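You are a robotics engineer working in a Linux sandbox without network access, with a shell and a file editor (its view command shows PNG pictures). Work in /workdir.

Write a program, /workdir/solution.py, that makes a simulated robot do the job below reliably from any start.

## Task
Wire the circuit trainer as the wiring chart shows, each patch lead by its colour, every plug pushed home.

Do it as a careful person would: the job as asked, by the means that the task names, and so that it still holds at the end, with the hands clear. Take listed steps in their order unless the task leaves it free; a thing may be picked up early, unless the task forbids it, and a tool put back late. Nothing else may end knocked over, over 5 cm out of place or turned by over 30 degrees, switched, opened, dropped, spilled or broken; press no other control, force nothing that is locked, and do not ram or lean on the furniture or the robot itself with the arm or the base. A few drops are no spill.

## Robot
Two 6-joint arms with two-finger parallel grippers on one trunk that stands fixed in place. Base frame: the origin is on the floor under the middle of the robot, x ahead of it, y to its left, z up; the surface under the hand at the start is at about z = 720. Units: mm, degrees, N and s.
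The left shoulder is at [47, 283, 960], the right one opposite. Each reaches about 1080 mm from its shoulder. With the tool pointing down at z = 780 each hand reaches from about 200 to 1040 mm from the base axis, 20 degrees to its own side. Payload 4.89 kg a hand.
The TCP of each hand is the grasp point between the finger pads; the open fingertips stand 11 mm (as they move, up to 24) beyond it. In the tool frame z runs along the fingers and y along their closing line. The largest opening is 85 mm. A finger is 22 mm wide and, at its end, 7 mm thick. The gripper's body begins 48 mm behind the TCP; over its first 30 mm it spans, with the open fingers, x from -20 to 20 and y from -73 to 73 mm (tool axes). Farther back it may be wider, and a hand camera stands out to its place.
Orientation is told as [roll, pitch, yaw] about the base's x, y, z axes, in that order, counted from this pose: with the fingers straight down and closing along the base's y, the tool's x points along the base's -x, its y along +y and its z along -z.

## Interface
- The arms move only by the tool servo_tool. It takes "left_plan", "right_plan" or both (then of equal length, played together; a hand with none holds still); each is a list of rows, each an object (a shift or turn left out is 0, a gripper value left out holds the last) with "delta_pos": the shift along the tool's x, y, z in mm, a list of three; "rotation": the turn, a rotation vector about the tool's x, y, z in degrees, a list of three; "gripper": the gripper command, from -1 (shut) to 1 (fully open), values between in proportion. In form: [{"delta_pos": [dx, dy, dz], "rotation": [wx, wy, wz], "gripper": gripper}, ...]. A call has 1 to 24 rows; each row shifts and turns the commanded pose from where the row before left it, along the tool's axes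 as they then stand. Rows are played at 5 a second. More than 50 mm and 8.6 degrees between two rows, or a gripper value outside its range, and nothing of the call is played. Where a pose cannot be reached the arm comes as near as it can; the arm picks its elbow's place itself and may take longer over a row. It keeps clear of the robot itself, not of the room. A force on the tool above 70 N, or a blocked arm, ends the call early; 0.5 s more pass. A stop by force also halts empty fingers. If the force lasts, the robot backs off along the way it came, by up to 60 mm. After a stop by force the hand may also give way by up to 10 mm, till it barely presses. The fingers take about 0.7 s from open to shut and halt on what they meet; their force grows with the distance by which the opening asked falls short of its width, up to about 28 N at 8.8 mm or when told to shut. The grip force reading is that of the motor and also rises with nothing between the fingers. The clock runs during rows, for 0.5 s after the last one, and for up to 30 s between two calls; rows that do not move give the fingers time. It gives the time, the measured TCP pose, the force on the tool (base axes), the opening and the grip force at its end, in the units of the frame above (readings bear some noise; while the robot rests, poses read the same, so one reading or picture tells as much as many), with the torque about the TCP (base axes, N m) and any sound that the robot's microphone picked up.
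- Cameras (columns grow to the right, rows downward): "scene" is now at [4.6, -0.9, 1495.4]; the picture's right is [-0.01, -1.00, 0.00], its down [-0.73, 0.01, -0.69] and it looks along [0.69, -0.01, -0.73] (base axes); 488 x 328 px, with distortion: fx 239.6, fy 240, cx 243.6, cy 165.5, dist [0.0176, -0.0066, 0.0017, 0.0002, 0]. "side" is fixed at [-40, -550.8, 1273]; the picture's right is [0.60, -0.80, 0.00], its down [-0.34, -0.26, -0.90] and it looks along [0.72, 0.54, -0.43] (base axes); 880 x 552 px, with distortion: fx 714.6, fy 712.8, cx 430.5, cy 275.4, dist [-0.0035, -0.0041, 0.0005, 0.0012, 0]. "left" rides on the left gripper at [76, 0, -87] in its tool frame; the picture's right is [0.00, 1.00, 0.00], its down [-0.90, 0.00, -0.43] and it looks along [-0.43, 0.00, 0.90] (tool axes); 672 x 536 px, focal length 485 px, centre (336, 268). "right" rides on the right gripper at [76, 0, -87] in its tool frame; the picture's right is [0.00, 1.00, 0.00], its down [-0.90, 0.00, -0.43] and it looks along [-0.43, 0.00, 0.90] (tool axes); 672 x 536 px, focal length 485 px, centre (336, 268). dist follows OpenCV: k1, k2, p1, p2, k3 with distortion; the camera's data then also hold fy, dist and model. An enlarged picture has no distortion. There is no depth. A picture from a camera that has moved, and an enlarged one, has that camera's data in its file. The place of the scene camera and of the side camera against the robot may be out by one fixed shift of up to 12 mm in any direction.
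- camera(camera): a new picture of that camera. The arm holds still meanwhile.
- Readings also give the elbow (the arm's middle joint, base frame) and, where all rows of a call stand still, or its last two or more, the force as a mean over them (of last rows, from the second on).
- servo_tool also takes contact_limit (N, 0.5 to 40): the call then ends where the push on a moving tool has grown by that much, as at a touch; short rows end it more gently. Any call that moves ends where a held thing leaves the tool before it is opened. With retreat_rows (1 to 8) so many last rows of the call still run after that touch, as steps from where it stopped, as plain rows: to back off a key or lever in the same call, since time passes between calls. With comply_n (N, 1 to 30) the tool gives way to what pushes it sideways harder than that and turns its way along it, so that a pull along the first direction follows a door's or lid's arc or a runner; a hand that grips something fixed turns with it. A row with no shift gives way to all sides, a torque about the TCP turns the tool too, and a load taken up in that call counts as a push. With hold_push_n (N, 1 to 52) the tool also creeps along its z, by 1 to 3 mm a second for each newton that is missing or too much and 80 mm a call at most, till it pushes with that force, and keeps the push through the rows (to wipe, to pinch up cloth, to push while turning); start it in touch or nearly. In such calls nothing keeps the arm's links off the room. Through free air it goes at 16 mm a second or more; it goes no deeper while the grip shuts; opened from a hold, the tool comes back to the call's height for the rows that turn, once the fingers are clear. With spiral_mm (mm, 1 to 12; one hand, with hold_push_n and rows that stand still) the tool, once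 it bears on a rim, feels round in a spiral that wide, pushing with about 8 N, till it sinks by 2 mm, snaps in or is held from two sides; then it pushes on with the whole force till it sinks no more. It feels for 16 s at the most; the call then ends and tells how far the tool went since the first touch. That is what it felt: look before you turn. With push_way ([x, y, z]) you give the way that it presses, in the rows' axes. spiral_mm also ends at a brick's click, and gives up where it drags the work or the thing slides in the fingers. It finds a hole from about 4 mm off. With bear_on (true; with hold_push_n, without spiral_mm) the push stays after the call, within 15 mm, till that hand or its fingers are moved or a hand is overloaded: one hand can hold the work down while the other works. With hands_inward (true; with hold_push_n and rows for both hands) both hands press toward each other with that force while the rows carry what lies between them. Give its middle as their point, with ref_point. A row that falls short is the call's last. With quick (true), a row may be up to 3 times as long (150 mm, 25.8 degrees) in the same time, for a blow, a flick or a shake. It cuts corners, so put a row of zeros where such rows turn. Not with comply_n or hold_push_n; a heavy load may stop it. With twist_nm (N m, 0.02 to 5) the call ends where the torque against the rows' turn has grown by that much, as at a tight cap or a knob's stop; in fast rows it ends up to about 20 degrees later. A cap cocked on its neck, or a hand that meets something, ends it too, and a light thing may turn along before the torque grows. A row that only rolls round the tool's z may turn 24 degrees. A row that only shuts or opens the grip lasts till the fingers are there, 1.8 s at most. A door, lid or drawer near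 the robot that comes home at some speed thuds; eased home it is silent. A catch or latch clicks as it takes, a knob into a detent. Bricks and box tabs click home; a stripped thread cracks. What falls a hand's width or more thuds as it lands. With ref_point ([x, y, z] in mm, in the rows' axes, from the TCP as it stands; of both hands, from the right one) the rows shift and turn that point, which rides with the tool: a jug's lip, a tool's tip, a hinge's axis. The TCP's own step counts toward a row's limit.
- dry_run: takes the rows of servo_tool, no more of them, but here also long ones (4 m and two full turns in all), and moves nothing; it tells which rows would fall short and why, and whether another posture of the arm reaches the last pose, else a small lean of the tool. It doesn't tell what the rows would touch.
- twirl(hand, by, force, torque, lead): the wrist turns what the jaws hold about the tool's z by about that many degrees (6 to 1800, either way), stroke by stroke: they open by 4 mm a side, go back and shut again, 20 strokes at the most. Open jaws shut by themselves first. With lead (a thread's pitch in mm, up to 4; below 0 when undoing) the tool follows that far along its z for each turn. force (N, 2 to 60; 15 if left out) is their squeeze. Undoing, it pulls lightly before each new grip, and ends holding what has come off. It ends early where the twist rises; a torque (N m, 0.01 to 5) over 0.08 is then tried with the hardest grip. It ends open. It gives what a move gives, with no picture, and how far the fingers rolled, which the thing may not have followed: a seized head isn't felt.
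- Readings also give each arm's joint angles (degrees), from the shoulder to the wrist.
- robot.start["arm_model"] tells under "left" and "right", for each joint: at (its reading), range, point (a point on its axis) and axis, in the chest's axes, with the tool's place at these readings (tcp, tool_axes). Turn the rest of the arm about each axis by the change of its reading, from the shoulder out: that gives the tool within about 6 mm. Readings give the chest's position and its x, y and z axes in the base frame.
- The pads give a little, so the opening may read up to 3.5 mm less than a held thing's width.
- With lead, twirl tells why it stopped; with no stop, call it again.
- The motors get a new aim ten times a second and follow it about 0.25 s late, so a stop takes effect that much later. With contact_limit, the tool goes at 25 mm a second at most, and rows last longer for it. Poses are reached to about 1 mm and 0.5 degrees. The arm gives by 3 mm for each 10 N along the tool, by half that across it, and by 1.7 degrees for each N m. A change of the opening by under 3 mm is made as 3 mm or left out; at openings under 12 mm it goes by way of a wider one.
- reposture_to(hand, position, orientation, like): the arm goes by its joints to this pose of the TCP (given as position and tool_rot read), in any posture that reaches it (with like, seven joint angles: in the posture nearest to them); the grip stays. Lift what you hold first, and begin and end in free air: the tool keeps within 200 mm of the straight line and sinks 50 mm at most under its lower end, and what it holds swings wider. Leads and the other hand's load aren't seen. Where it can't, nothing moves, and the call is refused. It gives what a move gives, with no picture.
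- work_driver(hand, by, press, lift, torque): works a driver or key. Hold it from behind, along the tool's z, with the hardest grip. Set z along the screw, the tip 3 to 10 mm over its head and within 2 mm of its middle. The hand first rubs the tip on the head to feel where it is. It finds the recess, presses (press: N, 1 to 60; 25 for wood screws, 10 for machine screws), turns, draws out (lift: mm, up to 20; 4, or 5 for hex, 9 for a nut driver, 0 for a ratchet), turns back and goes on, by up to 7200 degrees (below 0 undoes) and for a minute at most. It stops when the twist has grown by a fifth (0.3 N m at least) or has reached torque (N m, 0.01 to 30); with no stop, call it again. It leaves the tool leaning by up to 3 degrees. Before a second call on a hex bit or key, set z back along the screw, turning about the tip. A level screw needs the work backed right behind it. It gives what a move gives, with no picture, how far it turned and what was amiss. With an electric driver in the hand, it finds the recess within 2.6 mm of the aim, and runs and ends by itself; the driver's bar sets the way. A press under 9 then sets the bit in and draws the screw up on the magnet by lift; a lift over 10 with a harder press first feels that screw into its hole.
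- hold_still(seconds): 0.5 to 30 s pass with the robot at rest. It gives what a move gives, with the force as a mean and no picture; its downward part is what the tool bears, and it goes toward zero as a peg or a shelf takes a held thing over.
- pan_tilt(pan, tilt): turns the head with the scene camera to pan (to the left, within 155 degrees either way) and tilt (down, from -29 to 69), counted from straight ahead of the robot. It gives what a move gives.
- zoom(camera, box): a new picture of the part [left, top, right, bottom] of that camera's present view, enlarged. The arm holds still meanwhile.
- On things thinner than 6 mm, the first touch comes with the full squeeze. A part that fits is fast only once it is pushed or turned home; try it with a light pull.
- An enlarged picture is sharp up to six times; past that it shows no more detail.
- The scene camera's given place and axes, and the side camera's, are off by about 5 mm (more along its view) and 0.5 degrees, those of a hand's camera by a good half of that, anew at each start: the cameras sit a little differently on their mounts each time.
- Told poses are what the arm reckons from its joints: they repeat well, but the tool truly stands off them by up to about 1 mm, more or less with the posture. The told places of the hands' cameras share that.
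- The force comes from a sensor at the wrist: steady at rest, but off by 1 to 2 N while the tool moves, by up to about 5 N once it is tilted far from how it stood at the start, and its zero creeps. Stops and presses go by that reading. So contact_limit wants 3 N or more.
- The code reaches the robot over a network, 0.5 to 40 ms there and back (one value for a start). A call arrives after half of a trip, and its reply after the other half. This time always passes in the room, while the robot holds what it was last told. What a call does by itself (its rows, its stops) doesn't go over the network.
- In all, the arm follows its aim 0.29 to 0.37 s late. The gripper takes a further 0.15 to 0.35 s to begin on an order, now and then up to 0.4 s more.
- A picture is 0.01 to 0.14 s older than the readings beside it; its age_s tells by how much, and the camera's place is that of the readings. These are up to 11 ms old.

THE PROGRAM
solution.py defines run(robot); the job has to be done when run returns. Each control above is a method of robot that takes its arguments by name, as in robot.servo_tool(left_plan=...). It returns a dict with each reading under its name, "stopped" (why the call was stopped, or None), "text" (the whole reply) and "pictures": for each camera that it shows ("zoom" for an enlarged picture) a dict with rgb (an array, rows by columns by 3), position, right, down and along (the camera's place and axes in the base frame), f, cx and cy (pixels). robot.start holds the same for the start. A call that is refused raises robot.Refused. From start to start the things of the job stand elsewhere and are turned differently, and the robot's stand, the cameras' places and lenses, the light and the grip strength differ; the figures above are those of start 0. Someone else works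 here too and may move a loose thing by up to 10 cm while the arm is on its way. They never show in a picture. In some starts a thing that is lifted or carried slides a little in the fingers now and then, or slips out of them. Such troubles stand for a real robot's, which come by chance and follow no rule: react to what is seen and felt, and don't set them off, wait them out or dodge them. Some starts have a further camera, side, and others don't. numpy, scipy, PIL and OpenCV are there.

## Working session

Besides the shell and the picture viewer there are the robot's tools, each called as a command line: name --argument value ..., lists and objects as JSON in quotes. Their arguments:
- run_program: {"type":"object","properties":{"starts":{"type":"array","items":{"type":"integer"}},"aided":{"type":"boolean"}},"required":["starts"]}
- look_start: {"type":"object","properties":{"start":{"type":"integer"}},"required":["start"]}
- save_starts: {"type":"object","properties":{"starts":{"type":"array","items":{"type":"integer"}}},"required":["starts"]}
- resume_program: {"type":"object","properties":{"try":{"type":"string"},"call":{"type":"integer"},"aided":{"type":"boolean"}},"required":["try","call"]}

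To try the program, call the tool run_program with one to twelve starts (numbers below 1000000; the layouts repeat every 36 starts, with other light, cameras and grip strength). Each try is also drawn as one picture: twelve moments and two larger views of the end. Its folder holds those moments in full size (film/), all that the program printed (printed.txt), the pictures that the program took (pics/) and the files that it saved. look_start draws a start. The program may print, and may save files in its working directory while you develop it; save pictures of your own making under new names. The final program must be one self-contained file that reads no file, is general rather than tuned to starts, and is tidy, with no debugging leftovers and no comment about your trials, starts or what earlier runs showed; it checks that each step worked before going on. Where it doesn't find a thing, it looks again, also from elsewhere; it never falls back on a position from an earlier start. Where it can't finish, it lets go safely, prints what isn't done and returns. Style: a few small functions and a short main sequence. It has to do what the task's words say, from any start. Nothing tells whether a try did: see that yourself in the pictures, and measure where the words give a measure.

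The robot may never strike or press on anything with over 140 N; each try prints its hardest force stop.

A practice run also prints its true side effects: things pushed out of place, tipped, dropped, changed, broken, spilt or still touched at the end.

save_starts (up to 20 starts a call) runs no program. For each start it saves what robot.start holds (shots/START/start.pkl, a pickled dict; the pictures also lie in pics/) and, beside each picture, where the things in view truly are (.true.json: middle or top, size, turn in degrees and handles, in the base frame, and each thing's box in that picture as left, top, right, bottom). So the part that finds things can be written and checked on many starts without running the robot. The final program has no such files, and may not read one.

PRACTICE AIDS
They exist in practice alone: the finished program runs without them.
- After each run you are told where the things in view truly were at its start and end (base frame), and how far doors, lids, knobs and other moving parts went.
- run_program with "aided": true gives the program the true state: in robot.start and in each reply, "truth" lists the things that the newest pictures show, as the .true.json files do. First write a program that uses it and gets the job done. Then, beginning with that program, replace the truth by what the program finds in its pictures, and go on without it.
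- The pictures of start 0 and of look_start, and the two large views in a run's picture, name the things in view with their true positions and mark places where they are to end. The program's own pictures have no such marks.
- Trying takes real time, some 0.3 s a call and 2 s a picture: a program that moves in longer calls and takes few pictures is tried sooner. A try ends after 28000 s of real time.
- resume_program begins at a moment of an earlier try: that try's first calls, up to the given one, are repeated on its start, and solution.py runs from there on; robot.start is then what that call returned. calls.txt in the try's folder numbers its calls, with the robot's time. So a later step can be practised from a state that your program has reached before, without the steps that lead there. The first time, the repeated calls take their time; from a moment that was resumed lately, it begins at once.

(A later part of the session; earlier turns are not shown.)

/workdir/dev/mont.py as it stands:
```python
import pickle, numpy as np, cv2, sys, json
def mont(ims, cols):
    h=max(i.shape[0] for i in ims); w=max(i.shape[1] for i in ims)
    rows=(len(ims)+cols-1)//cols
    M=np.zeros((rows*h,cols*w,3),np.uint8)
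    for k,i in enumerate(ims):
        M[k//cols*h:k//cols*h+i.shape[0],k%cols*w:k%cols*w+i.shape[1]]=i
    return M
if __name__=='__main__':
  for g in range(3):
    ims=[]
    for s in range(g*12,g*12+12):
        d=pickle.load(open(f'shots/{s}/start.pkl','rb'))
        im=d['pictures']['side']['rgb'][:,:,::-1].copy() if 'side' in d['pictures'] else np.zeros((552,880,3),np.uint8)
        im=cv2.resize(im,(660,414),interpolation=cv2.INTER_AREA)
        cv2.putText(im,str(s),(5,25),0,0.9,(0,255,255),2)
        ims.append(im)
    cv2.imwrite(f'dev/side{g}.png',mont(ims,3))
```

```bash
cd /workdir && cat src/e_plan.py src/f_work.py
```

```text
# ---------------------------------------------------------------- planning

# The slack of a grasp is the length of cord between the fingers and the plug.
Grasp = namedtuple("Grasp", "cost pose opening slack")

# Angles between the fingers and the pin at which a plug can be stood up, each with its cost.
# Above 0 the pin leans towards the camera.
LEANS = {0: 0.0, 15: 0.0, 30: 0.0, 45: 0.5, 60: 2.0, -15: 1.0, -60: 4.0, -75: 4.0}
AZIMUTHS = np.arange(0.0, 360.0, 15.0)
DICE = np.random.default_rng(0)


def turning(a, b):
    """The angle between two sets of axes."""
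    return np.degrees(np.arccos(np.clip((np.sum(a * b, axis=(-2, -1)) - 1) / 2, -1, 1)))


def pinches(point, axis, leans, shifts, bites):
    """Poses that pinch a rod from above, with a corner of the pads so far along it and so far past it; and their leans."""
    roll, lean, shift, bite = grid(AZIMUTHS, leans, shifts, bites).T[..., None]
    closing = turn(roll * axis) @ unit(np.cross(axis, [1e-3, 0, 1]))
    beside, sign, sin, cos = np.cross(closing, axis), np.where(lean < 0, -1, 1), np.sin(np.radians(lean)), np.cos(np.radians(lean))
    axes = np.stack([sin * axis + cos * beside, closing, cos * axis - sin * beside], -1)
    corner = point + shift * axis - sign * bite * beside
    from_above = axes[:, 2, 2] < -0.35
    return Pose(corner + sign * PAD_HALF * axes[..., 0] - PAD_END * axes[..., 2], axes).pick(from_above), lean[from_above, 0]


def hold(poses, line):
    """How many of a line's points are well between the pads."""
    x, _, z = np.moveaxis(poses.local(line), -1, 0)
    return np.clip(np.minimum(PAD_HALF - np.abs(x), PAD_END - z) / 3, 0, 1).sum(1)


def tangle(poses, opening, leads):
    """The cost of the leads that lie between or under the fingers, or in the rest of the hand's way."""
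    fingers = np.array([[-PAD_HALF - 1, -opening / 2 - 7, PAD_END - 36], [PAD_HALF + 1, opening / 2 + 7, PAD_END]])
    near = leads[norm(leads - poses.p.mean(0)) < 70]
    pinched = (box_distance(poses.local(near), fingers) < 0).sum(1)
    brushed = (hand_distance(poses, opening, leads[::6]) < 1).sum(1)
    return 1.5 * np.sqrt(pinched) + 0.8 * np.sqrt(brushed)


def rate(hand, room, poses, costs, openings, spared, gap, leads, slack=0.0):
    """The best of these poses, as grasps, that keep clear of the kit and stay that far from the spared points."""
    grasps = []
    for extra, opening in enumerate(openings):
        tips = grid([-PAD_HALF, PAD_HALF], np.outer([-1, 1], [5, opening / 2 + 7]).ravel(), [PAD_END])
        index = np.flatnonzero(np.isfinite(costs))
        index = index[room.distance(poses.pick(index).world(tips)).min(1) > 0.6]
        for width in (opening, opening - 9):
            index = index[hand_distance(poses.pick(index), width, spared).min(1) > gap]
        index = index[hand.arm.solve(poses.pick(index))[1] > 5]
        index = index[np.argsort(costs[index])[:700]]
        clear = room.clearance(hand.arm, poses.pick(index), hand_points(opening))
        index, clear = index[clear > 0.6], clear[clear > 0.6]
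        if len(index):
            total = costs[index] + extra + np.maximum(1.2 - clear, 0) + tangle(poses.pick(index), opening, leads)
            grasps += [Grasp(cost, poses.pick(i), opening, slack) for cost, i in zip(total, index)]
    return grasps


def alike(a, b, angle):
    return norm(a.pose.p - b.pose.p) < 22 and turning(a.pose.R, b.pose.R) < angle


def distinct(grasps, count=20):
    """The cheapest grasps, no two alike."""
    chosen = []
    for grasp in sorted(grasps, key=lambda grasp: grasp.cost):
        if len(chosen) < count and not any(alike(grasp, other, 10) for other in chosen):
            chosen.append(grasp)
    return chosen


def body_pinches(plug, axis, leans):
    poses, lean = pinches(plug.centre, axis, leans, np.arange(-26, 5, 2), (4.2, 4.9, 5.6, 8, 11))
    held = hold(poses, plug.centre + np.outer(np.arange(0.5 - PLUG_HALF, PLUG_HALF), plug.pin))
    return poses, lean, np.where(held > 4, 14 / np.maximum(held, 4), np.inf)


def seating_grasps(hand, room, plug, leads):
    """Grasps in which a plug can be stood in a socket."""
    poses, lean, costs = body_pinches(plug, plug.pin, list(LEANS))
    lowest = ((poses.world([[-PAD_HALF, 0, PAD_END], [PAD_HALF, 0, PAD_END]]) - plug.centre) @ plug.pin).max(1)
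    hides_pin = np.maximum(poses.R[:, :, 0] @ plug.boot - 0.3, 0)
    costs = np.where(lowest < 10, costs + [LEANS[a] for a in lean] + 3 * hides_pin, np.inf)
    return distinct(rate(hand, room, poses, costs, (22.0, 17.0), plug.boot_line, 3.8, leads))


def underside(room, plug):
    """The side on which to lay a plug: as it lies but not on its boot, or turned over if its cord holds the pin up."""
    flank, level = np.cross(plug.pin, plug.boot), square_to(-UP, plug.pin)
    upper_flank = flank if flank[2] > 0 else -flank
    if plug.pin[2] > 0.3 and room.kit_distance(plug.tip[None])[0] > 8:
        return upper_flank
    return level if level @ plug.boot < 0 else -upper_flank


def moving_grasps(hand, room, plug, cord, leads):
    """Grasps on a plug's body or on its cord in which it can be laid down elsewhere."""
    grasps, below = [], underside(room, plug)

    def awkwardness(poses):
        return 0.12 * np.maximum(between(poses.R[..., 2], below) - max(50, between(-UP, below) - 60), 0)

    for axis in (plug.pin, -plug.pin):
        poses, _, costs = body_pinches(plug, axis, [0, 30, 45, 60, 75, 90, -30, -60, -75])
        costs += awkwardness(poses) + 6 * np.maximum(-poses.R[:, :, 2] @ plug.boot - 0.6, 0)
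        grasps += rate(hand, room, poses, costs, (22.0, 17.0), plug.boot_line, 3.8, leads)
    pieces = np.r_[[np.r_[plug.boot_line[-1] + 3 * plug.boot, plug.boot]], cord_pieces(cord)]
    gaps = norm(pieces[:, None, :3] - pieces[:, :3])
    slacks = 10 + dijkstra(gaps * np.clip(gaps / 20, 1, 2), indices=0)
    for slack, piece in sorted(zip(slacks, pieces.tolist())):
        if slack > 220 or slack > 60 and len(grasps) > 600:
            break
        place, way = np.reshape(piece, (2, 3))
        poses = stack([pinches(place, axis, (90, 65, -65, 40, -40), (-11, -4), (1.2, 2.5, 4, 7, 12))[0] for axis in (way, -way)])
        line = place + np.outer(np.arange(-8, 9, 2), way)
        held, others = hold(poses, line), leads[cKDTree(line).query(leads)[0] > 7.5]
        shallow = 0.15 * np.maximum(poses.local(place[None])[:, 0, 2] - PAD_END + 10, 0)
        costs = np.where(held > 2, 1 + 14 / np.maximum(held, 2) + shallow + 0.04 * slack + awkwardness(poses), np.inf)
        grasps += rate(hand, room, poses, costs, (15.0,), plug.surface, 1.5, others, slack)
    return distinct(grasps, 30)


def upright(held, socket, height, azimuths):
    """Tool poses that hold a plug upright with its tip that high over a socket."""
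    axes = spin(azimuths) @ TOOL_DOWN @ swing(held.pin, UP)
    return Pose(socket + height * UP - axes @ held.tip, axes)


def hovers(hand, room, held, axes, terminal, leads, wanted):
    """Poses over a terminal from which a held plug can be set in, its cord clear of the wanted terminals; best first."""
    socket = room.socket(terminal)
    poses = upright(held, socket, -PIN_LENGTH, AZIMUTHS)
    stages = stack([poses, poses.shifted(50 * UP), poses.back(35)])
    gap = room.clearance(hand.arm, stages, hand_points(22.0)).reshape(3, -1).min(0)
    margin = hand.arm.solve(stages)[1].reshape(3, -1).min(0)
    costs = 0.3 * np.maximum(10 - gap, 0) + 0.15 * np.maximum(15 - margin, 0) + 0.004 * turning(poses.R, axes)
    boots = poses.R @ held.boot
    cords = socket + boots[:, None] * np.arange(20.0, 101, 10)[:, None]
    for other in wanted - {terminal}:
        costs += 4 * np.exp(-(norm(cords - room.socket(other)).min(1) / 22) ** 2)
    costs += 1.5 * (room.distance(cords[:, :3] + 10 * UP).min(1) < 2) + 0.6 * (boots @ room.kit.R[:, 0] + 1)
    costs += tangle(poses, 22.0, leads)
    return [(costs[i], poses.pick(i).shifted((PIN_LENGTH + 45) * UP)) for i in np.argsort(costs) if gap[i] > 4]


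def easy_to_take(hand, room, spot, pins):
    """For a plug that lies at a spot in each of these directions, the share of nearby directions that let the hand come from its tail."""
    along = square_to(pins, UP)
    axes = np.stack([unit(along + 1.2 * UP), np.cross(along, UP), unit(1.2 * along - UP)], -1)
    poses = Pose(spot + 15 * UP - 25 * axes[..., 2], axes)
    free = np.minimum(room.clearance(hand.arm, poses, hand_points(22.0)), room.clearance(hand.arm, poses.back(50), hand_points(22.0)))
    return ndimage.uniform_filter1d((free > 3) * 1.0, 5, mode="wrap")


def resting_poses(hand, room, held, below, anchor, reach, leads, chance):
    """Poses that lay a held plug on the open part of the board, with its cord drawn out from its other end; best first."""
    spots = room.kit.world(grid(np.arange(-180, 0, 20), np.arange(-330, 331, 30), [BOARD_Z + PLUG_RADIUS]))
    spare = reach - norm(spots - anchor)
    costs = 0.1 * np.maximum(75 - room.kit_distance(spots, KIT_BOXES[2:]), 0) + np.maximum(0.03 * spare, -0.1 * spare)
    costs += 0.1 * np.maximum(45 - cKDTree(leads).query(spots)[0], 0) + 0.01 * norm(spots - hand.aim.p)
    costs += chance * DICE.random(len(costs))
    options = []
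    for index, tilt in product(np.argsort(costs)[:6], (58, 40)):
        axes = spin(AZIMUTHS) @ TOOL_DOWN @ swing(UP, below, tilt).T
        lowest = (hand.probes @ axes[0, 2]).min()
        places = spots[index] - axes @ held.centre
        places[:, 2] = room.kit.p[2] + BOARD_Z + 1.5 - lowest
        poses = Pose(places, axes)
        gap = np.minimum(room.clearance(hand.arm, poses, hand.probes), room.clearance(hand.arm, poses.back(35), hand.probes))
        drop = (held.surface @ axes[0, 2]).min() - lowest
        total = costs[index] + 0.2 * drop + 0.15 * between(axes[0] @ below, -UP) + 0.01 * turning(axes, hand.aim.R)
        total -= 8 * easy_to_take(hand, room, spots[index], axes @ held.pin) + 1.5 * axes @ held.boot @ unit(anchor - spots[index])
        total += chance * DICE.random(len(total))
        options += [(total[i], poses.pick(i)) for i in np.flatnonzero(gap > 1)]
    return [pose for _, pose in sorted(options, key=lambda option: option[0])]


# ---------------------------------------------------------------- handling one plug

# Where a pin is tried round a socket's middle: in the plane of the pads, in which its place is less sure, and across.
PECKS = sorted(((along + 0.7 + (across != 0), across) for across in (0, 1.4, -1.4) for along in range(-8, 9, 2)),
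               key=lambda peck: np.hypot((peck[0] - 0.8) / 2.2, peck[1]))


def look_again(hand, room, colour, plug, stiffness, slides=(0,)):
    """A plug's pose as one enlarged picture shows it; it may have slid along itself by about so much."""
    view, best = hand.close_up(plug.centre + 7 * plug.pin, 80), None
    for slide in slides:
        centre, pin, share = fit_body([view], room, colour, plug.centre + slide * plug.pin, plug.pin, (5, 4, 3, 2, 1.5, 1), stiffness)
        if best is None or share > best.score + 0.15:
            best = Plug(centre, pin, square_to(plug.boot, pin), share)
        if best.score > 0.45:
            break
    return best


def find_in_hand(hand, room, colour, held):
    """Where a held plug now sits. It may slide along itself, but it stays flat between the pads."""
    closing = np.array([0.0, 1.0, 0.0])
    held = held._replace(centre=held.centre * (1 - closing), pin=square_to(held.pin, closing))
    ways = np.kron(np.eye(2), hand.pose.R @ np.c_[np.cross(closing, held.pin), closing, held.pin])
    stiffness = ways @ np.diag([0.8, 0.3, 0.02, 1.0, 0.8, 0.1]) @ ways.T
    seen = look_again(hand, room, colour, held.out_of(hand.pose), stiffness, (0, 6, -6, 13))
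    return seen.within(hand.pose) if seen.score > 0.35 else held


def take(hand, room, colour, plug, grasp):
    """Grips and lifts a plug; gives its pose in the tool's frame."""
    hand.grip(grasp.opening)
    hand.go(hand.way(room, [grasp.pose.back(50)], room.kit.p[2] + CARRY_HEIGHT))
    pose = grasp.pose
    if not grasp.slack:
        seen = look_again(hand, room, colour, plug, 0.5)
        if seen.score < 0.15:
            raise Trouble("the plug is not where it was seen")
        if seen.score > 0.4:
            change = swing(plug.pin, seen.pin)
            pose, plug = Pose(seen.centre + change @ (pose.p - plug.centre), change @ pose.R), seen
            pose = pose.shifted(UP * np.clip(0.8 - room.clearance(hand.arm, stack([pose]), hand.probes)[0], 0, 2))
    if hand.follow(stack([stretch(hand.aim, pose.back(10), 10), stretch(pose.back(10), pose, 2)]), contact_limit=6):
        if norm(hand.pose.p - pose.p) > 3.5:
            raise Trouble("the fingers met something on their way to the plug")
        hand.move(hand.pose.shifted(0.5 * UP))
    hand.grip(0.0)
    if not (0.6 < hand.width < 8 if grasp.slack else 11.5 < hand.width < 14.2):
        hand.grip(grasp.opening)
        raise Trouble("the fingers did not close on the plug")
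    held, standing = plug.within(hand.pose), plug.pin[2] < -0.9
    hand.load = held.surface
    hand.carefully(hand.aim.shifted(35 * (-plug.pin if standing else UP)), 7, 20 if standing else GUARD)
    return held


def let_go(hand, opening):
    hand.grip(opening)
    hand.carefully(hand.aim.back(35), 10)


def lay_down(hand, room, poses, slack):
    """Lays what the hand holds down at the first of these poses that it has a clear way to."""
    above = room.kit.p[2] + max(90, 40 + slack)
    hand.go(hand.way(room, [pose.shifted(25 * UP) for pose in poses[:30]], above), contact_limit=GUARD)
    hand.move(hand.aim.shifted(-25 * UP), step=3, contact_limit=5)
    let_go(hand, 28.0)
    hand.carefully(hand.aim.shifted(50 * UP), 10)


def set_in(hand, room, held, terminal):
    """Lowers a held plug's pin into a socket; where it lands beside the hole, it is tried again close by."""
    touch = Pose(room.socket(terminal) - hand.aim.R @ held.tip, hand.aim.R)
    ways, height = np.array([np.cross(touch.R[:, 1], UP), touch.R[:, 1]]), 6.0
    hand.go(stretch(hand.aim, touch.shifted(height * UP), 8), contact_limit=GUARD)
    for peck in PECKS:
        over = touch.shifted(peck @ ways + height * UP)
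        hand.go(stack([over]))
        hand.follow(stack([over, stretch(over, over.shifted(-22 * UP), 1.0)]), contact_limit=5)
        if hand.pose.p[2] < touch.p[2] - 2:
            hand.move(hand.aim.shifted(-14 * UP), step=1.2, contact_limit=16)
        depth = touch.p[2] - hand.pose.p[2]
        if depth > 4:
            return
        height = 4 + max(-depth, 0)
        hand.move(hand.aim.shifted((height + depth) * UP))
    hand.move(hand.aim.shifted(30 * UP), step=10)
    raise Trouble("the pin did not find socket " + terminal)


def fingertips_over(hand, room, poses, costs, height):
    """Shuts the fingers above all cords and brings them that high over the cheapest pose in reach; gives that pose."""
    hand.carefully(hand.aim.shifted(max(room.kit.p[2] + CARRY_HEIGHT - hand.aim.p[2], 0) * UP), 20)
    hand.grip(0.0)
    goals = [poses.pick(index).shifted(height * UP) for index in np.argsort(costs) if np.isfinite(costs[index])]
    path = hand.way(room, goals, poses.p[0, 2] + height)
    hand.go(path, contact_limit=GUARD)
    return path.pick(-1).shifted(-height * UP)


def press_home(hand, room, terminal, leads):
    """Presses a plug down with the shut fingertips, ever harder, until it is home; gives how far it still stands out."""
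    top = room.socket(terminal) + (2 * PLUG_HALF + PAD_END - 0.3) * UP
    poses = Pose(np.tile(top, (len(AZIMUTHS), 1)), spin(AZIMUTHS) @ TOOL_DOWN)
    home = fingertips_over(hand, room, poses, 0.02 * turning(poses.R, hand.aim.R) + tangle(poses, 0.0, leads), 24)
    unloaded = hand.force[2]
    hand.move(home.shifted(-6 * UP), step=3, rest=1)
    for _ in range(10):
        push, proud = hand.force[2] - unloaded, hand.pose.p[2] - top[2]
        if push > 47 or push > 18 and proud < 0.2 or proud < -3:
            break
        hand.move(hand.aim.shifted(-np.clip((52 - push) / 3.3, 2, 5) * UP), step=2.5, rest=1)
    if hand.move(home.shifted(45 * UP), step=15):
        hand.move(home.shifted(45 * UP), step=15)
    return proud


def sweep_aside(hand, room, terminal, cord, leads, chance):
    """Pushes a cord that lies over a socket aside with the shut fingertips."""
    socket, axes = room.socket(terminal), spin(AZIMUTHS) @ TOOL_DOWN
    ways, offset = axes[:, :, 0], cord.mean(0) - socket
    starts = Pose(socket + (PAD_END + 1.3) * UP - 20 * ways, axes)
    gaps = [room.clearance(hand.arm, starts.shifted(length * ways), hand_points(13.0)) for length in (0, 15, 30, 45)]
    costs = tangle(starts, 0.0, leads) - 0.5 * ways @ offset + chance * DICE.random(len(ways))
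    start = fingertips_over(hand, room, starts, np.where(np.min(gaps, 0) > 0.5, costs, np.inf), 55)
    hand.move(start, step=4, contact_limit=4)
    hand.move(hand.aim.shifted(45 * start.R[:, 0]), step=4, contact_limit=5)
    hand.carefully(hand.aim.shifted(70 * UP), 10)
```

```bash
cd /workdir && cat src/g_job.py; cat dev/dbg.py dev/mk.sh dev/ed.py dev/exp.py dev/exp1.py
```

```text
# ---------------------------------------------------------------- the job

# A plan without a terminal only moves its plug into the open. The anchor is the lead's other end.
Plan = namedtuple("Plan", "cost hand plug grasp terminal anchor")

# Where to look for plugs, in the kit's frame.
REGIONS = [(60, 290), (60, -290), (-120, 260), (-120, -260), (-80, 0), (130, 110), (130, -110),
           (200, 340), (200, -340), (20, 480), (20, -480), (-280, 0)]


def merged(leads, but=None):
    return np.concatenate([np.zeros((1, 3))] + [points for colour, points in leads.items() if colour != but])


class Job:
    """The state of the work: what is wired, where loose plugs were last seen and what has been tried."""

    def __init__(self, robot):
        self.robot, self.hands = robot, [Hand(robot, side) for side in SIDE]
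        self.hand, self.room, self.wiring, self.on_panel, self.home = self.hands[0], None, {}, {}, set()
        self.last_seen, self.failed, self.moves, self.sweeps, self.presses = {}, [], Counter(), Counter(), Counter()

    def get_ready(self):
        for hand in self.hands:
            hand.move(hand.rest)
        self.room = find_room(self.robot)
        for hand in self.hands:
            self.switch_to(hand)
            calibrate(hand, self.room)
        self.wiring = read_chart(self.hand, self.room)
        self.check_panel()

    def switch_to(self, hand):
        if hand is not self.hand:
            self.hand.park(self.room)
        self.hand, self.room.kit = hand, hand.kit or self.room.kit

    def ends(self, colour=None):
        return {name for lead, ends in self.wiring.items() for name in ends if colour in (None, lead)}

    def wanted(self, colour=None):
        """The terminals that still lack their plug."""
        return self.ends(colour) - self.room.plugged

    def follow_kit(self, views):
        """Finds the kit anew if none of its sockets is where it was."""
        sockets = self.room.kit.world(SOCKETS)
        if not any(norm(centre - sockets[index]) < 2.5 for view in views for index, centre in seen_sockets(view, self.room.kit)):
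            found = find_panel(views[0], self.room.kit, (105, 105, 15))
            if not found:
                raise Trouble("the trainer is not where it was")
            self.room.kit = self.hands[0].kit = self.hands[1].kit = found[0]

    def check_panel(self):
        """Looks at which plugs stand in their sockets, how deep, and at how the cords lie over the panel."""
        room = self.room
        views = self.hand.survey(room, room.kit.point([-5, 0, 0]), 370)
        if len(views) < 3:
            raise Trouble("the panel could not be looked at")
        self.follow_kit(views)
        room.prints = room.prints or printed_places(views, room)
        self.on_panel = lead_points(views, room, room.kit.point([-50, 0, 0]), 190, 150, step=3.0)
        for colour, name in ((colour, name) for colour in COLOURS for name in self.wiring[colour]):
            filled, plug = standing_plug(views, room, colour, name)
            offset = plug.centre - room.socket(name) - PLUG_HALF * UP
            if filled < 0.5:
                room.plugged.discard(name)
            elif filled > 0.85 and plug.score > 0.62 and norm(offset[:2]) < 2.5 and offset[2] < PIN_LENGTH - 1.5:
                room.plugged.add(name)
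                if offset[2] > 4.5:
                    self.home.discard(name)
        self.home &= room.plugged

    def covering(self, colour, name):
        """The points of other leads that lie over a terminal. On a disc of its own colour a cord only shows at the rim."""
        socket, ink = self.room.socket(name), TERMINAL_INKS[TERMINALS.index(name)]
        return np.concatenate([points[(norm((points - socket)[:, :2]) < 7 + 7 * (lead == ink)) & (points[:, 2] < socket[2] + 45)]
                               for lead, points in self.on_panel.items() if lead != colour])

    def failures(self, plug):
        return [plan for plan in self.failed if norm(plan.plug.centre - plug.centre) < 12]

    def doubt(self, plan):
        """The cost of a plan's likeness to those that failed, of a plug that hardly showed and of a risky grasp."""
        again = [1 + alike(plan.grasp, old.grasp, 181) + 5 * alike(plan.grasp, old.grasp, 25) for old in self.failures(plan.plug)]
        return sum(again) + 15 * max(0.55 - plan.plug.score, 0) + 1.5 * max(plan.grasp.cost - 7, 0)

    def loose_plugs(self, views, colour, spot):
        """A lead's loose plugs in these views; a faint one no longer counts where taking it has failed."""
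        plugs = [plug for plug in find_plugs(views, self.room, colour, spot, 170)
                 if plug.score > min(0.3 + 0.12 * len(self.failures(plug)), 0.5)][:len(self.wanted(colour))]
        if plugs and plugs[0].score > 0.5:
            self.last_seen[colour] = np.mean([plug.centre for plug in plugs], 0)
        return plugs

    def hovers(self, hand, colour, held, axes, terminal):
        return hovers(hand, self.room, held, axes, terminal, merged(self.on_panel, colour), self.wanted())

    def workable(self, plan, colour):
        """Whether the hand has a clear way to the plan's grasp, and on to its terminal."""
        hand, grasp, room, above = plan.hand, plan.grasp, self.room, self.room.kit.p[2] + CARRY_HEIGHT
        probes, held, ready = hand_points(grasp.opening), plan.plug.within(grasp.pose), grasp.pose.back(50)
        closing_in = stretch(ready, grasp.pose, 6)
        path = room.clearance(hand.arm, closing_in, probes).min() > 0.6 and hand.route(room, ready, above=above, probes=probes)
        if not path:
            return False
        if plan.terminal and not any(hand.route(room, pose, grasp.pose.shifted(35 * UP), above, np.r_[probes, held.surface])
                                     for _, pose in self.hovers(hand, colour, held, grasp.pose.R, plan.terminal)[:3]):
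            return False
        self.switch_to(hand)
        return hand.reaches(stack([path, grasp.pose]))

    def seating_plans(self, colour, plug, anchor, leads):
        for hand in self.hands:
            across = 0.01 * max(-SIDE[hand.side] * plug.centre[1], 0) + (hand is not self.hand)
            for grasp, terminal in product(seating_grasps(hand, self.room, plug, leads), self.wanted(colour)):
                far = 0.03 * max(norm(self.room.socket(terminal) - anchor) - 200, 0) * (len(self.wanted(colour)) > 1)
                for cost, _ in self.hovers(hand, colour, plug.within(grasp.pose), grasp.pose.R, terminal)[:1]:
                    yield Plan(grasp.cost + cost + far + across + 6 * self.presses[terminal], hand, plug, grasp, terminal, anchor)

    def best_plan(self, views, colour, plugs):
        """The cheapest way to go on with a lead: setting a plug in, or moving it into the open. None if there is none."""
        room, plans = self.room, []
        seated = [room.socket(name) for name in self.ends(colour) & room.plugged]
        for plug in plugs:
            others = [other for other in plugs if other is not plug]
            anchor = (seated + [other.centre for other in others] + [plug.centre])[0]
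            points = lead_points(views, room, plug.centre, 120, 110, plugs)
            leads = np.concatenate([merged(points)] + [other.surface for other in others])
            plans += self.seating_plans(colour, plug, anchor, leads)
            plans += [Plan(grasp.cost + 8 + 2.5 * self.moves[colour], self.hand, plug, grasp, None, anchor)
                      for grasp in moving_grasps(self.hand, room, plug, points[colour], leads)]
        plans.sort(key=lambda plan: plan.cost + self.doubt(plan))
        return next((plan for plan in plans if self.workable(plan, colour)), None)

    def search(self, colour):
        """Looks for a lead's loose plugs, first where they were last seen, until there is a plan for one."""
        room, spots = self.room, [self.room.kit.point([x, y, BOARD_Z]) for x, y in REGIONS]
        if colour in self.last_seen:
            spots = sorted(spots + [self.last_seen[colour]], key=lambda spot: norm(spot - self.last_seen[colour]))
        for spot in spots:
            self.switch_to(self.hands[int(room.kit.local(spot[None])[0, 1] < 0)])
            views = self.hand.survey(room, spot)
            if len(views) < 3:
                continue
            for other in set(COLOURS) - set(self.last_seen) - {colour}:
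                self.loose_plugs(views, other, spot)
            plugs = self.loose_plugs(views, colour, spot)
            plan = self.best_plan(views, colour, plugs)
            if plugs and not (plan and plan.plug.score > 0.6 and norm(plan.plug.centre - spot) < 130):
                for plug in [plan.plug] if plan else plugs:
                    views += self.hand.survey(room, plug.centre, 240, 3, FURTHER_VIEWPOINTS)
                middle = np.mean([plug.centre for plug in plugs], 0)
                plan = self.best_plan(views, colour, self.loose_plugs(views, colour, middle))
            if plan:
                return plan, views
        raise Trouble("no loose plug could be found and reached")

    def seat(self, colour, plan, held):
        """Carries a held plug over its socket, sets it in and lets go."""
        hand, room, above = self.hand, self.room, self.room.kit.p[2] + CARRY_HEIGHT
        poses = [pose for _, pose in self.hovers(hand, colour, held, hand.aim.R, plan.terminal)]
        hand.go(hand.way(room, poses, above), contact_limit=GUARD)
        set_in(hand, room, find_in_hand(hand, room, colour, held), plan.terminal)
        room.plugged.add(plan.terminal)
        self.moves[colour] = self.presses[plan.terminal] = 0
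        let_go(hand, 22.0)

    def move_aside(self, colour, plan, held, views):
        """Lays a held plug in the open, where it is easy to take again."""
        room, slack = self.room, plan.grasp.slack
        below = (underside(room, plan.plug) if slack < 45 else -UP) @ plan.grasp.pose.R
        leads = lead_points(views, room, room.kit.point([-90, 250 * SIDE[views[0].side], BOARD_Z]), 130, 35, step=3.5)
        leads = np.r_[merged(leads, colour), merged(self.on_panel, colour)]
        poses = resting_poses(self.hand, room, held, below, plan.anchor, 210 - slack / 2, leads, 2 * self.moves[colour])
        self.moves[colour] += 1
        lay_down(self.hand, room, poses, slack)

    def carry_out(self, colour, plan, views):
        """Takes a plug and seats it; if that is not the plan, or fails, lays it in the open."""
        self.failed.append(plan)
        held = take(self.hand, self.room, colour, plan.plug, plan.grasp)
        other_end = self.home & self.ends(colour)
        self.home -= other_end  # it has to be pressed again if the carrying goes wrong
        try:
            if plan.terminal:
                self.seat(colour, plan, held)
        finally:
            if self.hand.holds:
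                self.move_aside(colour, plan, held, views)
            here = self.hand.pose.point(held.centre)
            drawn = unit(plan.anchor - here) * min(norm(plan.anchor - here), 240)
            self.last_seen[colour] = here + drawn * (plan.terminal in self.room.plugged)
        self.home |= other_end
        self.failed.pop()

    def unpressed(self, colour):
        return self.ends(colour) & self.room.plugged - self.home

    def advance(self, colour):
        """One step with a lead: its sockets are cleared of cords, or a plug is set in and pressed home."""
        room, others = self.room, merged(self.on_panel, colour)
        for name in self.wanted(colour):
            if len(self.covering(colour, name)) > 2 and self.sweeps[name] < 3:
                self.sweeps[name] += 1
                return sweep_aside(self.hand, room, name, self.covering(colour, name), others, 2 * (self.sweeps[name] - 1))
        for _ in range(3):
            if not self.unpressed(colour):
                self.carry_out(colour, *self.search(colour))
        for name in self.unpressed(colour):
            self.press(colour, name)

    def press(self, colour, name):
        """Presses a plug home. One that is gone, or has twice refused, counts as loose again."""
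        self.presses[name] += 1
        proud = press_home(self.hand, self.room, name, merged(self.on_panel, colour))
        if abs(proud) < 2.2:
            self.presses[name] = 0
            return self.home.add(name)
        if proud < 0 or self.presses[name] >= 2:
            self.room.plugged.remove(name)
            self.last_seen[colour], self.sweeps[name] = self.room.socket(name), 0
        raise Trouble("the plug did not go home in socket " + name)

    def get_clear(self):
        """Lowers and lets go of whatever is held, and lifts the hand away."""
        hand, top = self.hand, self.room.kit.p[2] + CARRY_HEIGHT
        if hand.holds:
            way = stretch(hand.aim, hand.aim.shifted(-250 * UP), 5)
            free = np.cumprod(self.room.clearance(hand.arm, way, hand.probes) > 4) > 0
            if free.any():
                hand.follow(way.pick(free), contact_limit=4)
        hand.grip(22.0 if hand.holds else hand.opening)
        if hand.aim.p[2] < top:
            hand.move(hand.aim.back(35), step=10, contact_limit=GUARD)
            hand.move(hand.aim.shifted(max(top - hand.aim.p[2], 0) * UP), step=20, contact_limit=GUARD)

    def attempt(self, step, *arguments):
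        try:
            step(*arguments)
        except (Trouble, self.robot.Refused) as trouble:
            print("Trying again:", trouble)
            self.get_clear()

    def wire(self):
        """Works on lead after lead, and comes back to those that are not done."""
        for colour, _ in product(3 * self.inner_first(), range(7)):
            if not self.ends(colour) <= self.home:
                self.attempt(self.advance, colour)
                self.attempt(self.check_panel)

    def firm_up(self):
        """Presses every plug once more, since a tug on its cord may have lifted it."""
        for colour in COLOURS:
            for name in self.ends(colour) & self.home:
                self.attempt(press_home, self.hand, self.room, name, merged(self.on_panel, colour))
        self.attempt(self.check_panel)

    def inner_first(self):
        """The leads from the middle of the panel outwards, so that no cord is strung across an empty socket."""
        return sorted(COLOURS, key=lambda colour: sum(abs(SOCKETS[TERMINALS.index(name), 1]) for name in self.wiring[colour]))


def run(robot):
    job = Job(robot)
    try:
        job.get_ready()
    except (Trouble, robot.Refused) as trouble:
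        print("Not done, no lead is wired:", trouble)
        return
    job.wire()
    job.firm_up()
    job.wire()
    job.attempt(job.hand.park, job.room)
    missing = sorted(job.ends() - job.home)
    print("Not done, no plug is home in " + ", ".join(missing) if missing else "All leads are wired.")


import pickle, time, builtins, traceback, os
np.set_printoptions(suppress=True, precision=2, linewidth=200)
LOG = open('dbg.txt', 'w')
DBG = {'t': 0.0, 'n': 0, 'truth': [], 'views': [], 'events': []}
LAST = [None, 0]
def print(*a, **k):
    if a and str(a[0]).startswith('Trying'):
        LAST[1] = LAST[1] + 1 if LAST[0] == DBG['n'] else 0; LAST[0] = DBG['n']
        if LAST[1] > 3: return
    builtins.print('%6.1f #%d' % (DBG['t'], DBG['n']), *[round(float(x), 2) if isinstance(x, (float, np.floating)) else x for x in a], file=LOG, flush=True)
class Spy:
    def __init__(self, robot): self.r = robot; self.start = robot.start; self.Refused = robot.Refused
    def __getattr__(self, name):
        def call(**k):
            r = getattr(self.r, name)(**k)
            DBG['t'] = r.get('t', DBG['t']); DBG['n'] += 1; DBG['text'] = r['text']
            if r.get('pictures') and 'truth' in r: DBG['truth'] = r['truth']
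            if 'heard' in r['text']: print('      heard' if 'snap' in r['text'] else '  heard', r['text'].split('heard')[1][:40].split('\n')[0])
            if r.get('stopped') and 'force on the tool changed' not in r['stopped']: print('  STOP', r['stopped'][:100])
            return r
        return call
_vi = View.__init__
def _view_init(self, picture, hand=None):
    _vi(self, picture, hand); self.id = len(DBG['views']); self.truth = DBG['truth']; self.t = DBG['t']
    DBG['views'].append(dict({k: v for k, v in vars(self).items() if k != 'maps'}, told=tuple(self.told), camera=tuple(self.camera),
        rgb=cv2.imencode('.jpg', np.asarray(picture['rgb'], np.uint8), [1, 98, cv2.IMWRITE_JPEG_SAMPLING_FACTOR, cv2.IMWRITE_JPEG_SAMPLING_FACTOR_444])[1]))
View.__init__ = _view_init
def plain(x):
    if isinstance(x, View): return x.id
    if isinstance(x, Room): return ('Room', tuple(x.kit), tuple(x.chart), set(x.plugged), x.prints)
    if isinstance(x, Hand): return ('Hand', x.side, tuple(x.aim), x.opening, x.load)
    if isinstance(x, Job): return ('Job', plain(x.room), plain(x.on_panel), plain(x.failed), dict(x.moves), plain(x.hand))
    if isinstance(x, (Pose, Plug, Grasp, Plan)): return (type(x).__name__,) + tuple(plain(y) for y in x)
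    if isinstance(x, (list, tuple)): return [plain(y) for y in x]
    if isinstance(x, dict): return {k: plain(v) for k, v in x.items()}
    return x
def truth_of(view, colour, plug):
    T = [t for t in view.truth if t['name'] == colour + ' patch plug']
    if not T: return ''
    t = min(T, key=lambda t: norm(plug.centre + 7 * plug.pin - t['centre']))
    return 'err %.0f' % norm(plug.centre + 7 * plug.pin - t['centre'])
def spy(owner, name, after=None, before=None):
    f = owner[name] if isinstance(owner, dict) else getattr(owner, name)
    def g(*a, **k):
        e = dict(name=name, t=DBG['t'], n=DBG['n'], args=plain(a), v=len(DBG['views'])); DBG['events'].append(e); e['i'] = len(DBG['events']) - 1
        if before: before(e, *a)
        r = f(*a, **k); e['out'] = plain(r)
        if after: after(e, r, *a)
        return r
    if isinstance(owner, dict): owner[name] = g
    else: setattr(owner, name, g)
def ints(v): return ','.join('%.0f' % x for x in v)
def _lp(e, r, job, views, colour, spot):
    K = job.room.kit
    print('e%d' % e['i'], colour, 'v%d+%d' % (views[0].id, len(views)), '@' + ints(K.local(spot[None])[0, :2]), ' | '.join('%s pin %s s%.2f %s' % (ints(K.local(p.centre[None])[0]), ints(10 * p.pin @ K.R), p.score, truth_of(views[-1], colour, p)) for p in r))
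def _co(e, job, colour, plan, *a):
    h = plan.plug.within(plan.grasp.pose)
    print('e%d PLAN' % e['i'], plan.hand.side[0], colour, ints(job.room.kit.local(plan.plug.centre[None])[0]), '->', plan.terminal, 'slack %.0f' % plan.grasp.slack if plan.grasp.slack else 'lean %d' % np.degrees(np.arctan2(h.pin[0], h.pin[2])),
          'cost %.1f/%.1f tilt %d' % (plan.cost, plan.grasp.cost, between(plan.grasp.pose.R[:, 2], -UP)))
def _cp(e, r, job):
    near = {n: len(job.covering(c, n)) for c in COLOURS for n in job.wanted(c)}
    print('e%d PANEL v%d' % (e['i'], e['v']), 'home', ''.join(n + ' ' for n in sorted(job.home)), ''.join('PROUD ' + n for n in job.room.plugged - job.home), ' '.join('cov %s:%d' % x for x in near.items() if x[1]))
def _sp(e, r, views, room, colour, name):
    if name in room.plugged or r[0] > 0.2: print('      stand', name, 'fill %.2f s%.2f' % (r[0], r[1].score), (r[1].centre - room.socket(name) - 17 * UP).round(1))
def _la(e, r, hand, room, colour, plug, *a):
    class V: truth = DBG['truth']
    print('    look e%d v%d' % (e['i'], e['v']), ((r.centre - plug.centre) @ hand.pose.R).round(1), 'ang %.0f s%.2f' % (between(r.pin, plug.pin), r.score), truth_of(V, colour, r))
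spy(Job, 'loose_plugs', _lp); spy(Job, 'carry_out', before=_co); spy(Job, 'best_plan'); spy(Job, 'check_panel', _cp)
G = globals(); spy(G, 'look_again', _la); spy(G, 'standing_plug', _sp)
spy(G, 'sweep_aside', before=lambda e, hand, room, name, *a: print('e%d SWEEP' % e['i'], name))
def _si(e, r, hand, room, held, name):
    d = hand.pose.point(held.tip) - room.socket(name); y = hand.pose.R[:, 1]
    print('  set in', name, 'pecks', (DBG['n'] - e['n'] - 1) // 3, 'at %.1f %.1f depth %.1f' % (d @ np.cross(y, UP), d @ y, -d[2]), 'boot', ints(10 * hand.pose.R @ held.boot @ room.kit.R))
spy(G, 'set_in', _si)
spy(G, 'let_go', before=lambda e, hand, opening: opening == 28 and print('  laid at', ints(hand.kit.local(hand.pose.p[None])[0]), 'tilt %d' % between(hand.pose.R[:, 2], -UP)))
_play = Hand.play
def play(self, rows, **k):
    r = _play(self, rows, **k)
    if self.opening == 0 and (abs(self.force[2]) > 10 or 'gripper' in rows[0]): print('      force', self.force, 'z %.1f' % (self.pose.p[2] - self.kit.p[2] - 58.1), 'w', self.width)
    return r
Hand.play = play
_go = Hand.go
def go(self, path, **k):
    _go(self, path, **k)
    d = self.aim.p - path.p[-1]
    if norm(d) > 1.5: print('    drift', d.round(1))
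Hand.go = go
_reaches = Hand.reaches
def reaches(self, path):
    r = _reaches(self, path)
    if not r: print('    dry:', DBG['text'][:200].replace('\n', ' '))
    return r
Hand.reaches = reaches
_run = run
def run(robot):
    t0 = time.time()
    try: _run(Spy(robot))
    except Exception: print(traceback.format_exc()); builtins.print(traceback.format_exc()[-300:])
    print('real %.0f cpu %.0f' % (time.time() - t0, time.process_time()))
    pickle.dump(dict(DBG, start={k: v for k, v in robot.start.items() if k != 'pictures'}), open('dbg.pkl', 'wb'))
#!/bin/bash
cd /workdir; cat src/*.py dev/dbg.py $1 > solution.py; python -m py_compile solution.py && python -m pyflakes solution.py 2>/dev/null | head
import re
def sub(f,a,b):
    s=open('/workdir/src/'+f).read()
    assert s.count(a)==1,(f,s.count(a),a[:70])
    open('/workdir/src/'+f,'w').write(s.replace(a,b))
def block(f,start,end,new):
    s=open('/workdir/src/'+f).read()
    assert s.count(start)==1,(f,s.count(start),start)
    a=s.index(start); b=s.index(end,a+1) if end else len(s)
    open('/workdir/src/'+f,'w').write(s[:a]+new+s[b:])
def restore(robot, name, i):
    D = pickle.load(open('/workdir/runs/%s/dbg.pkl' % name, 'rb')); e = D['events'][i]; a = e['args']
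    rb = Spy(robot); now = robot.start
    rb.start = dict(D['start'], pictures=pickle.load(open('/workdir/shots/0/start.pkl', 'rb'))['pictures'])
    h = Hand(rb, a[0][1]); h.reply = now; h.aim = h.pose; h.opening = 0.0
    room = Room(Pose(*a[1][1]), Pose(*a[1][2])); room.plugged = a[1][3]; room.prints = a[1][4]; h.kit = room.kit
    v = [v for v in D['views'][:e['v']] if v['side'] == h.side][-1]; told, cam = Pose(*v['told']), Pose(*v['camera'])
    h.mount = np.r_[told.local(cam.p[None])[0], Rotation.from_matrix(told.R.T @ cam.R).as_rotvec(degrees=True)]; h.white = v['white']
    held = Plug(*a[3][1:]); h.load = held.surface
    return h, room, a[2], held, a[4]
def run(robot):
    h, room, colour, held, name = restore(robot, RUN, EV)
    socket = room.socket(name)
    axes = swing(h.aim.R @ held.pin, -UP) @ h.aim.R
    touch = Pose(socket - axes @ held.tip, axes)
    across = axes[:, 1]; along = square_to(axes @ (held.tip - CAMERA_AT), UP)
    def over(a, b):
        aim = touch.shifted(a * along + b * across)
        h.go(stretch(h.aim, h.aim.shifted(UP * max(aim.p[2] + 3 - h.aim.p[2], 0.1)), 5))
        h.go(stretch(h.aim, aim.shifted(3 * UP), 8)); h.go(stretch(h.aim, aim.shifted(3 * UP), 8))
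        return aim
    def where():
        d = h.pose.p - touch.p
        return '(%.1f %.1f %.1f)' % (d @ along, d @ across, d[2])
    body(h, room, colour, held, over, where)
    pickle.dump(dict(DBG), open('dbg.pkl', 'wb'))
RUN, EV = '015_start4', 81
def body(h, room, colour, held, over, where):
    for a, b, s in ((2, 1, 4), (0, 0, 6), (7, -1, 6), (-2, 0, 8)):
        aim = over(a, b); t0 = DBG['t']
        r = h.play([{}] * 3, hold_push_n=14, spiral_mm=s, push_way=(-UP @ h.aim.R).tolist()); h.aim = h.pose
        builtins.print(a, b, s, where(), '%.1fs' % (DBG['t'] - t0), h.force, r, [l[:260] for l in h.reply['text'].split('\n') if not l.startswith(('left_', 'right_', 't:', 'chest', 'head'))])
        over(0, 0); h2, _ = find_in_hand(h, room, colour, held); builtins.print('tip moved', (h2.tip - held.tip).round(1), h2.score)
```

```bash
cd /workdir; cat dev/lg.sh dev/load.py; ls runs | tail -30
```

```text
#!/bin/bash
# condensed log: lg.sh RUNDIR [depth: 2 = hide lines indented by >= 4]
grep -v "^ *[0-9.]* #[0-9]*  \{${2:-4},\}" $1/dbg.txt | sed 's/^ *//; s/\.[0-9] #/ #/' | cut -c1-150
import sys,glob,pickle,time,os
sys.path.insert(0,'/workdir/dev')
from mont import mont
for f in sorted(glob.glob('/workdir/src/*.py')): exec(compile(open(f).read(),f,'exec'))
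np.set_printoptions(suppress=True,precision=2,linewidth=180)
def unconv(x):
    if isinstance(x,dict) and 'rgb' in x:
        v=View.__new__(View); v.__dict__.update(x); v.rgb=v.rgb.astype(np.float32); v.told=Pose(*v.told); v.camera=Pose(*v.camera); v.maps={}; return v
    if isinstance(x,tuple) and len(x)==2 and isinstance(x[0],np.ndarray): return Pose(*x)
    if isinstance(x,list): return [unconv(y) for y in x]
    return x
DATA={int(p.split('start')[1].split('/')[0]):p for p in glob.glob('/workdir/runs/00[89]_*/data.pkl')}
def load(s): return {k:unconv(v) for k,v in pickle.load(open(DATA[s],'rb')).items()}
def bgr(v): return np.ascontiguousarray(v.rgb[:,:,::-1].astype(np.uint8))
def show(ims,cols,sc=1,name='a'):
    cv2.imwrite(f'/workdir/dev/{name}.png',mont([cv2.resize(i,None,fx=sc,fy=sc,interpolation=cv2.INTER_AREA) for i in ims],cols))
def draw(v,plugs,pts=None,cord=None):
    im=bgr(v)
    if pts is not None and len(pts):
        for q in v.project(pts): cv2.circle(im,tuple(q.round().astype(int)),0,(255,255,255),-1)
    for p in plugs:
        for q in v.project(outline(v,p.centre,p.pin)[0]): cv2.circle(im,tuple(q.round().astype(int)),1,(0,255,0),-1)
        for a,b,c in ((p.centre+17*p.pin,p.centre+31*p.pin,(255,0,255)),(p.centre+7*p.pin+7*p.boot,p.centre+7*p.pin+17*p.boot,(255,255,0))):
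            cv2.line(im,*[tuple(v.project(x).round().astype(int)) for x in (a,b)],c,1)
    if cord is not None:
        for q in v.project(cord): cv2.circle(im,tuple(q.round().astype(int)),2,(255,0,255),-1)
    return im
def crop(im,v,p,r):
    c=np.clip(v.project(np.array(p,float)).astype(int),r,[im.shape[1]-r,im.shape[0]-r]); return im[c[1]-r:c[1]+r,c[0]-r:c[0]+r]
def refit_chart(D):
    pl,q=find_marks(D['chart','left'],CHART_RINGS,TABLE_Z,CHART_LEAN,place_of(D['chartpose']),(42,42,9))
    return standing_at(pl,TABLE_Z,CHART_LEAN)
class Run:
    def __init__(s,name):
        s.D=pickle.load(open(f'/workdir/runs/{name}/dbg.pkl','rb')); s.events=s.D['events']; s.cache={}
    def view(s,i):
        x=dict(s.D['views'][i]); v=View.__new__(View); v.__dict__.update(x)
        v.rgb=cv2.imdecode(x['rgb'],1).astype(np.float32); v.told=Pose(*v.told); v.camera=Pose(*v.camera); v.maps={}; return v
    def prints(s,r):
        if 'p' not in s.cache:
            e=[e for e in s.events if e['name']=='check_panel'][0]; s.cache['p']=printed_places([s.view(e['v']+k) for k in range(4)],r)
        return s.cache['p']
    def back(s,x):
        if isinstance(x,tuple) and x and isinstance(x[0],str):
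            k=x[0]
            if k=='Room': r=Room(Pose(*x[1]),Pose(*x[2])); r.plugged=set(x[3]); r.prints=x[4] if len(x)>4 else s.prints(r); return r
            if k=='Hand':
                class R: pass
                rb=R(); rb.start=s.D['start']; rb.dry_run=lambda **k:{'text':'every row is in reach'}; h=Hand(rb,x[1]); h.aim=Pose(*x[2]); h.opening=x[3]; h.load=x[4] if len(x)>4 else h.load; return h
            if k=='Job':
                class R: pass
                rb=R(); rb.start=s.D["start"]; rb.dry_run=lambda **k:{"text":"every row is in reach"}; j=Job(rb); j.room=s.back(x[1]); j.on_panel=x[2]; j.failed=s.back(x[3]) if len(x)>5 else []; j.moves=Counter(x[4])
                if len(x)>5: h=s.back(x[5]); j.hands=[h if o.side==h.side else o for o in j.hands]; j.hand=h
                for o in j.hands: o.aim=o.aim if len(x)>5 and o is j.hand else o.rest
                j.wiring={'red':('L','95'),'black':('13','96'),'yellow':('A1','14'),'blue':('N','A2')}; return j
            return globals()[k](*[s.back(y) for y in x[1:]])
        if isinstance(x,list): return [s.back(y) for y in x]
        return x
    def lp(s,i):
        e=s.events[i]; job,views,colour,spot=s.back(e['args']); return job,[s.view(k) for k in views],colour,spot,s.back(e.get('out'))
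013_start0
013_start17
013_start23
013_start30
014_start2
014_start3
015_start4
015_start5
016_start4
017_start4
018_start5
018_start6
019_start43
019_start44
019_start45
019_start46
019_start47
019_start48
020_start49
020_start50
020_start51
020_start52
020_start53
020_start54
020_start55
020_start56
020_start57
020_start58
020_start59
020_start60
```

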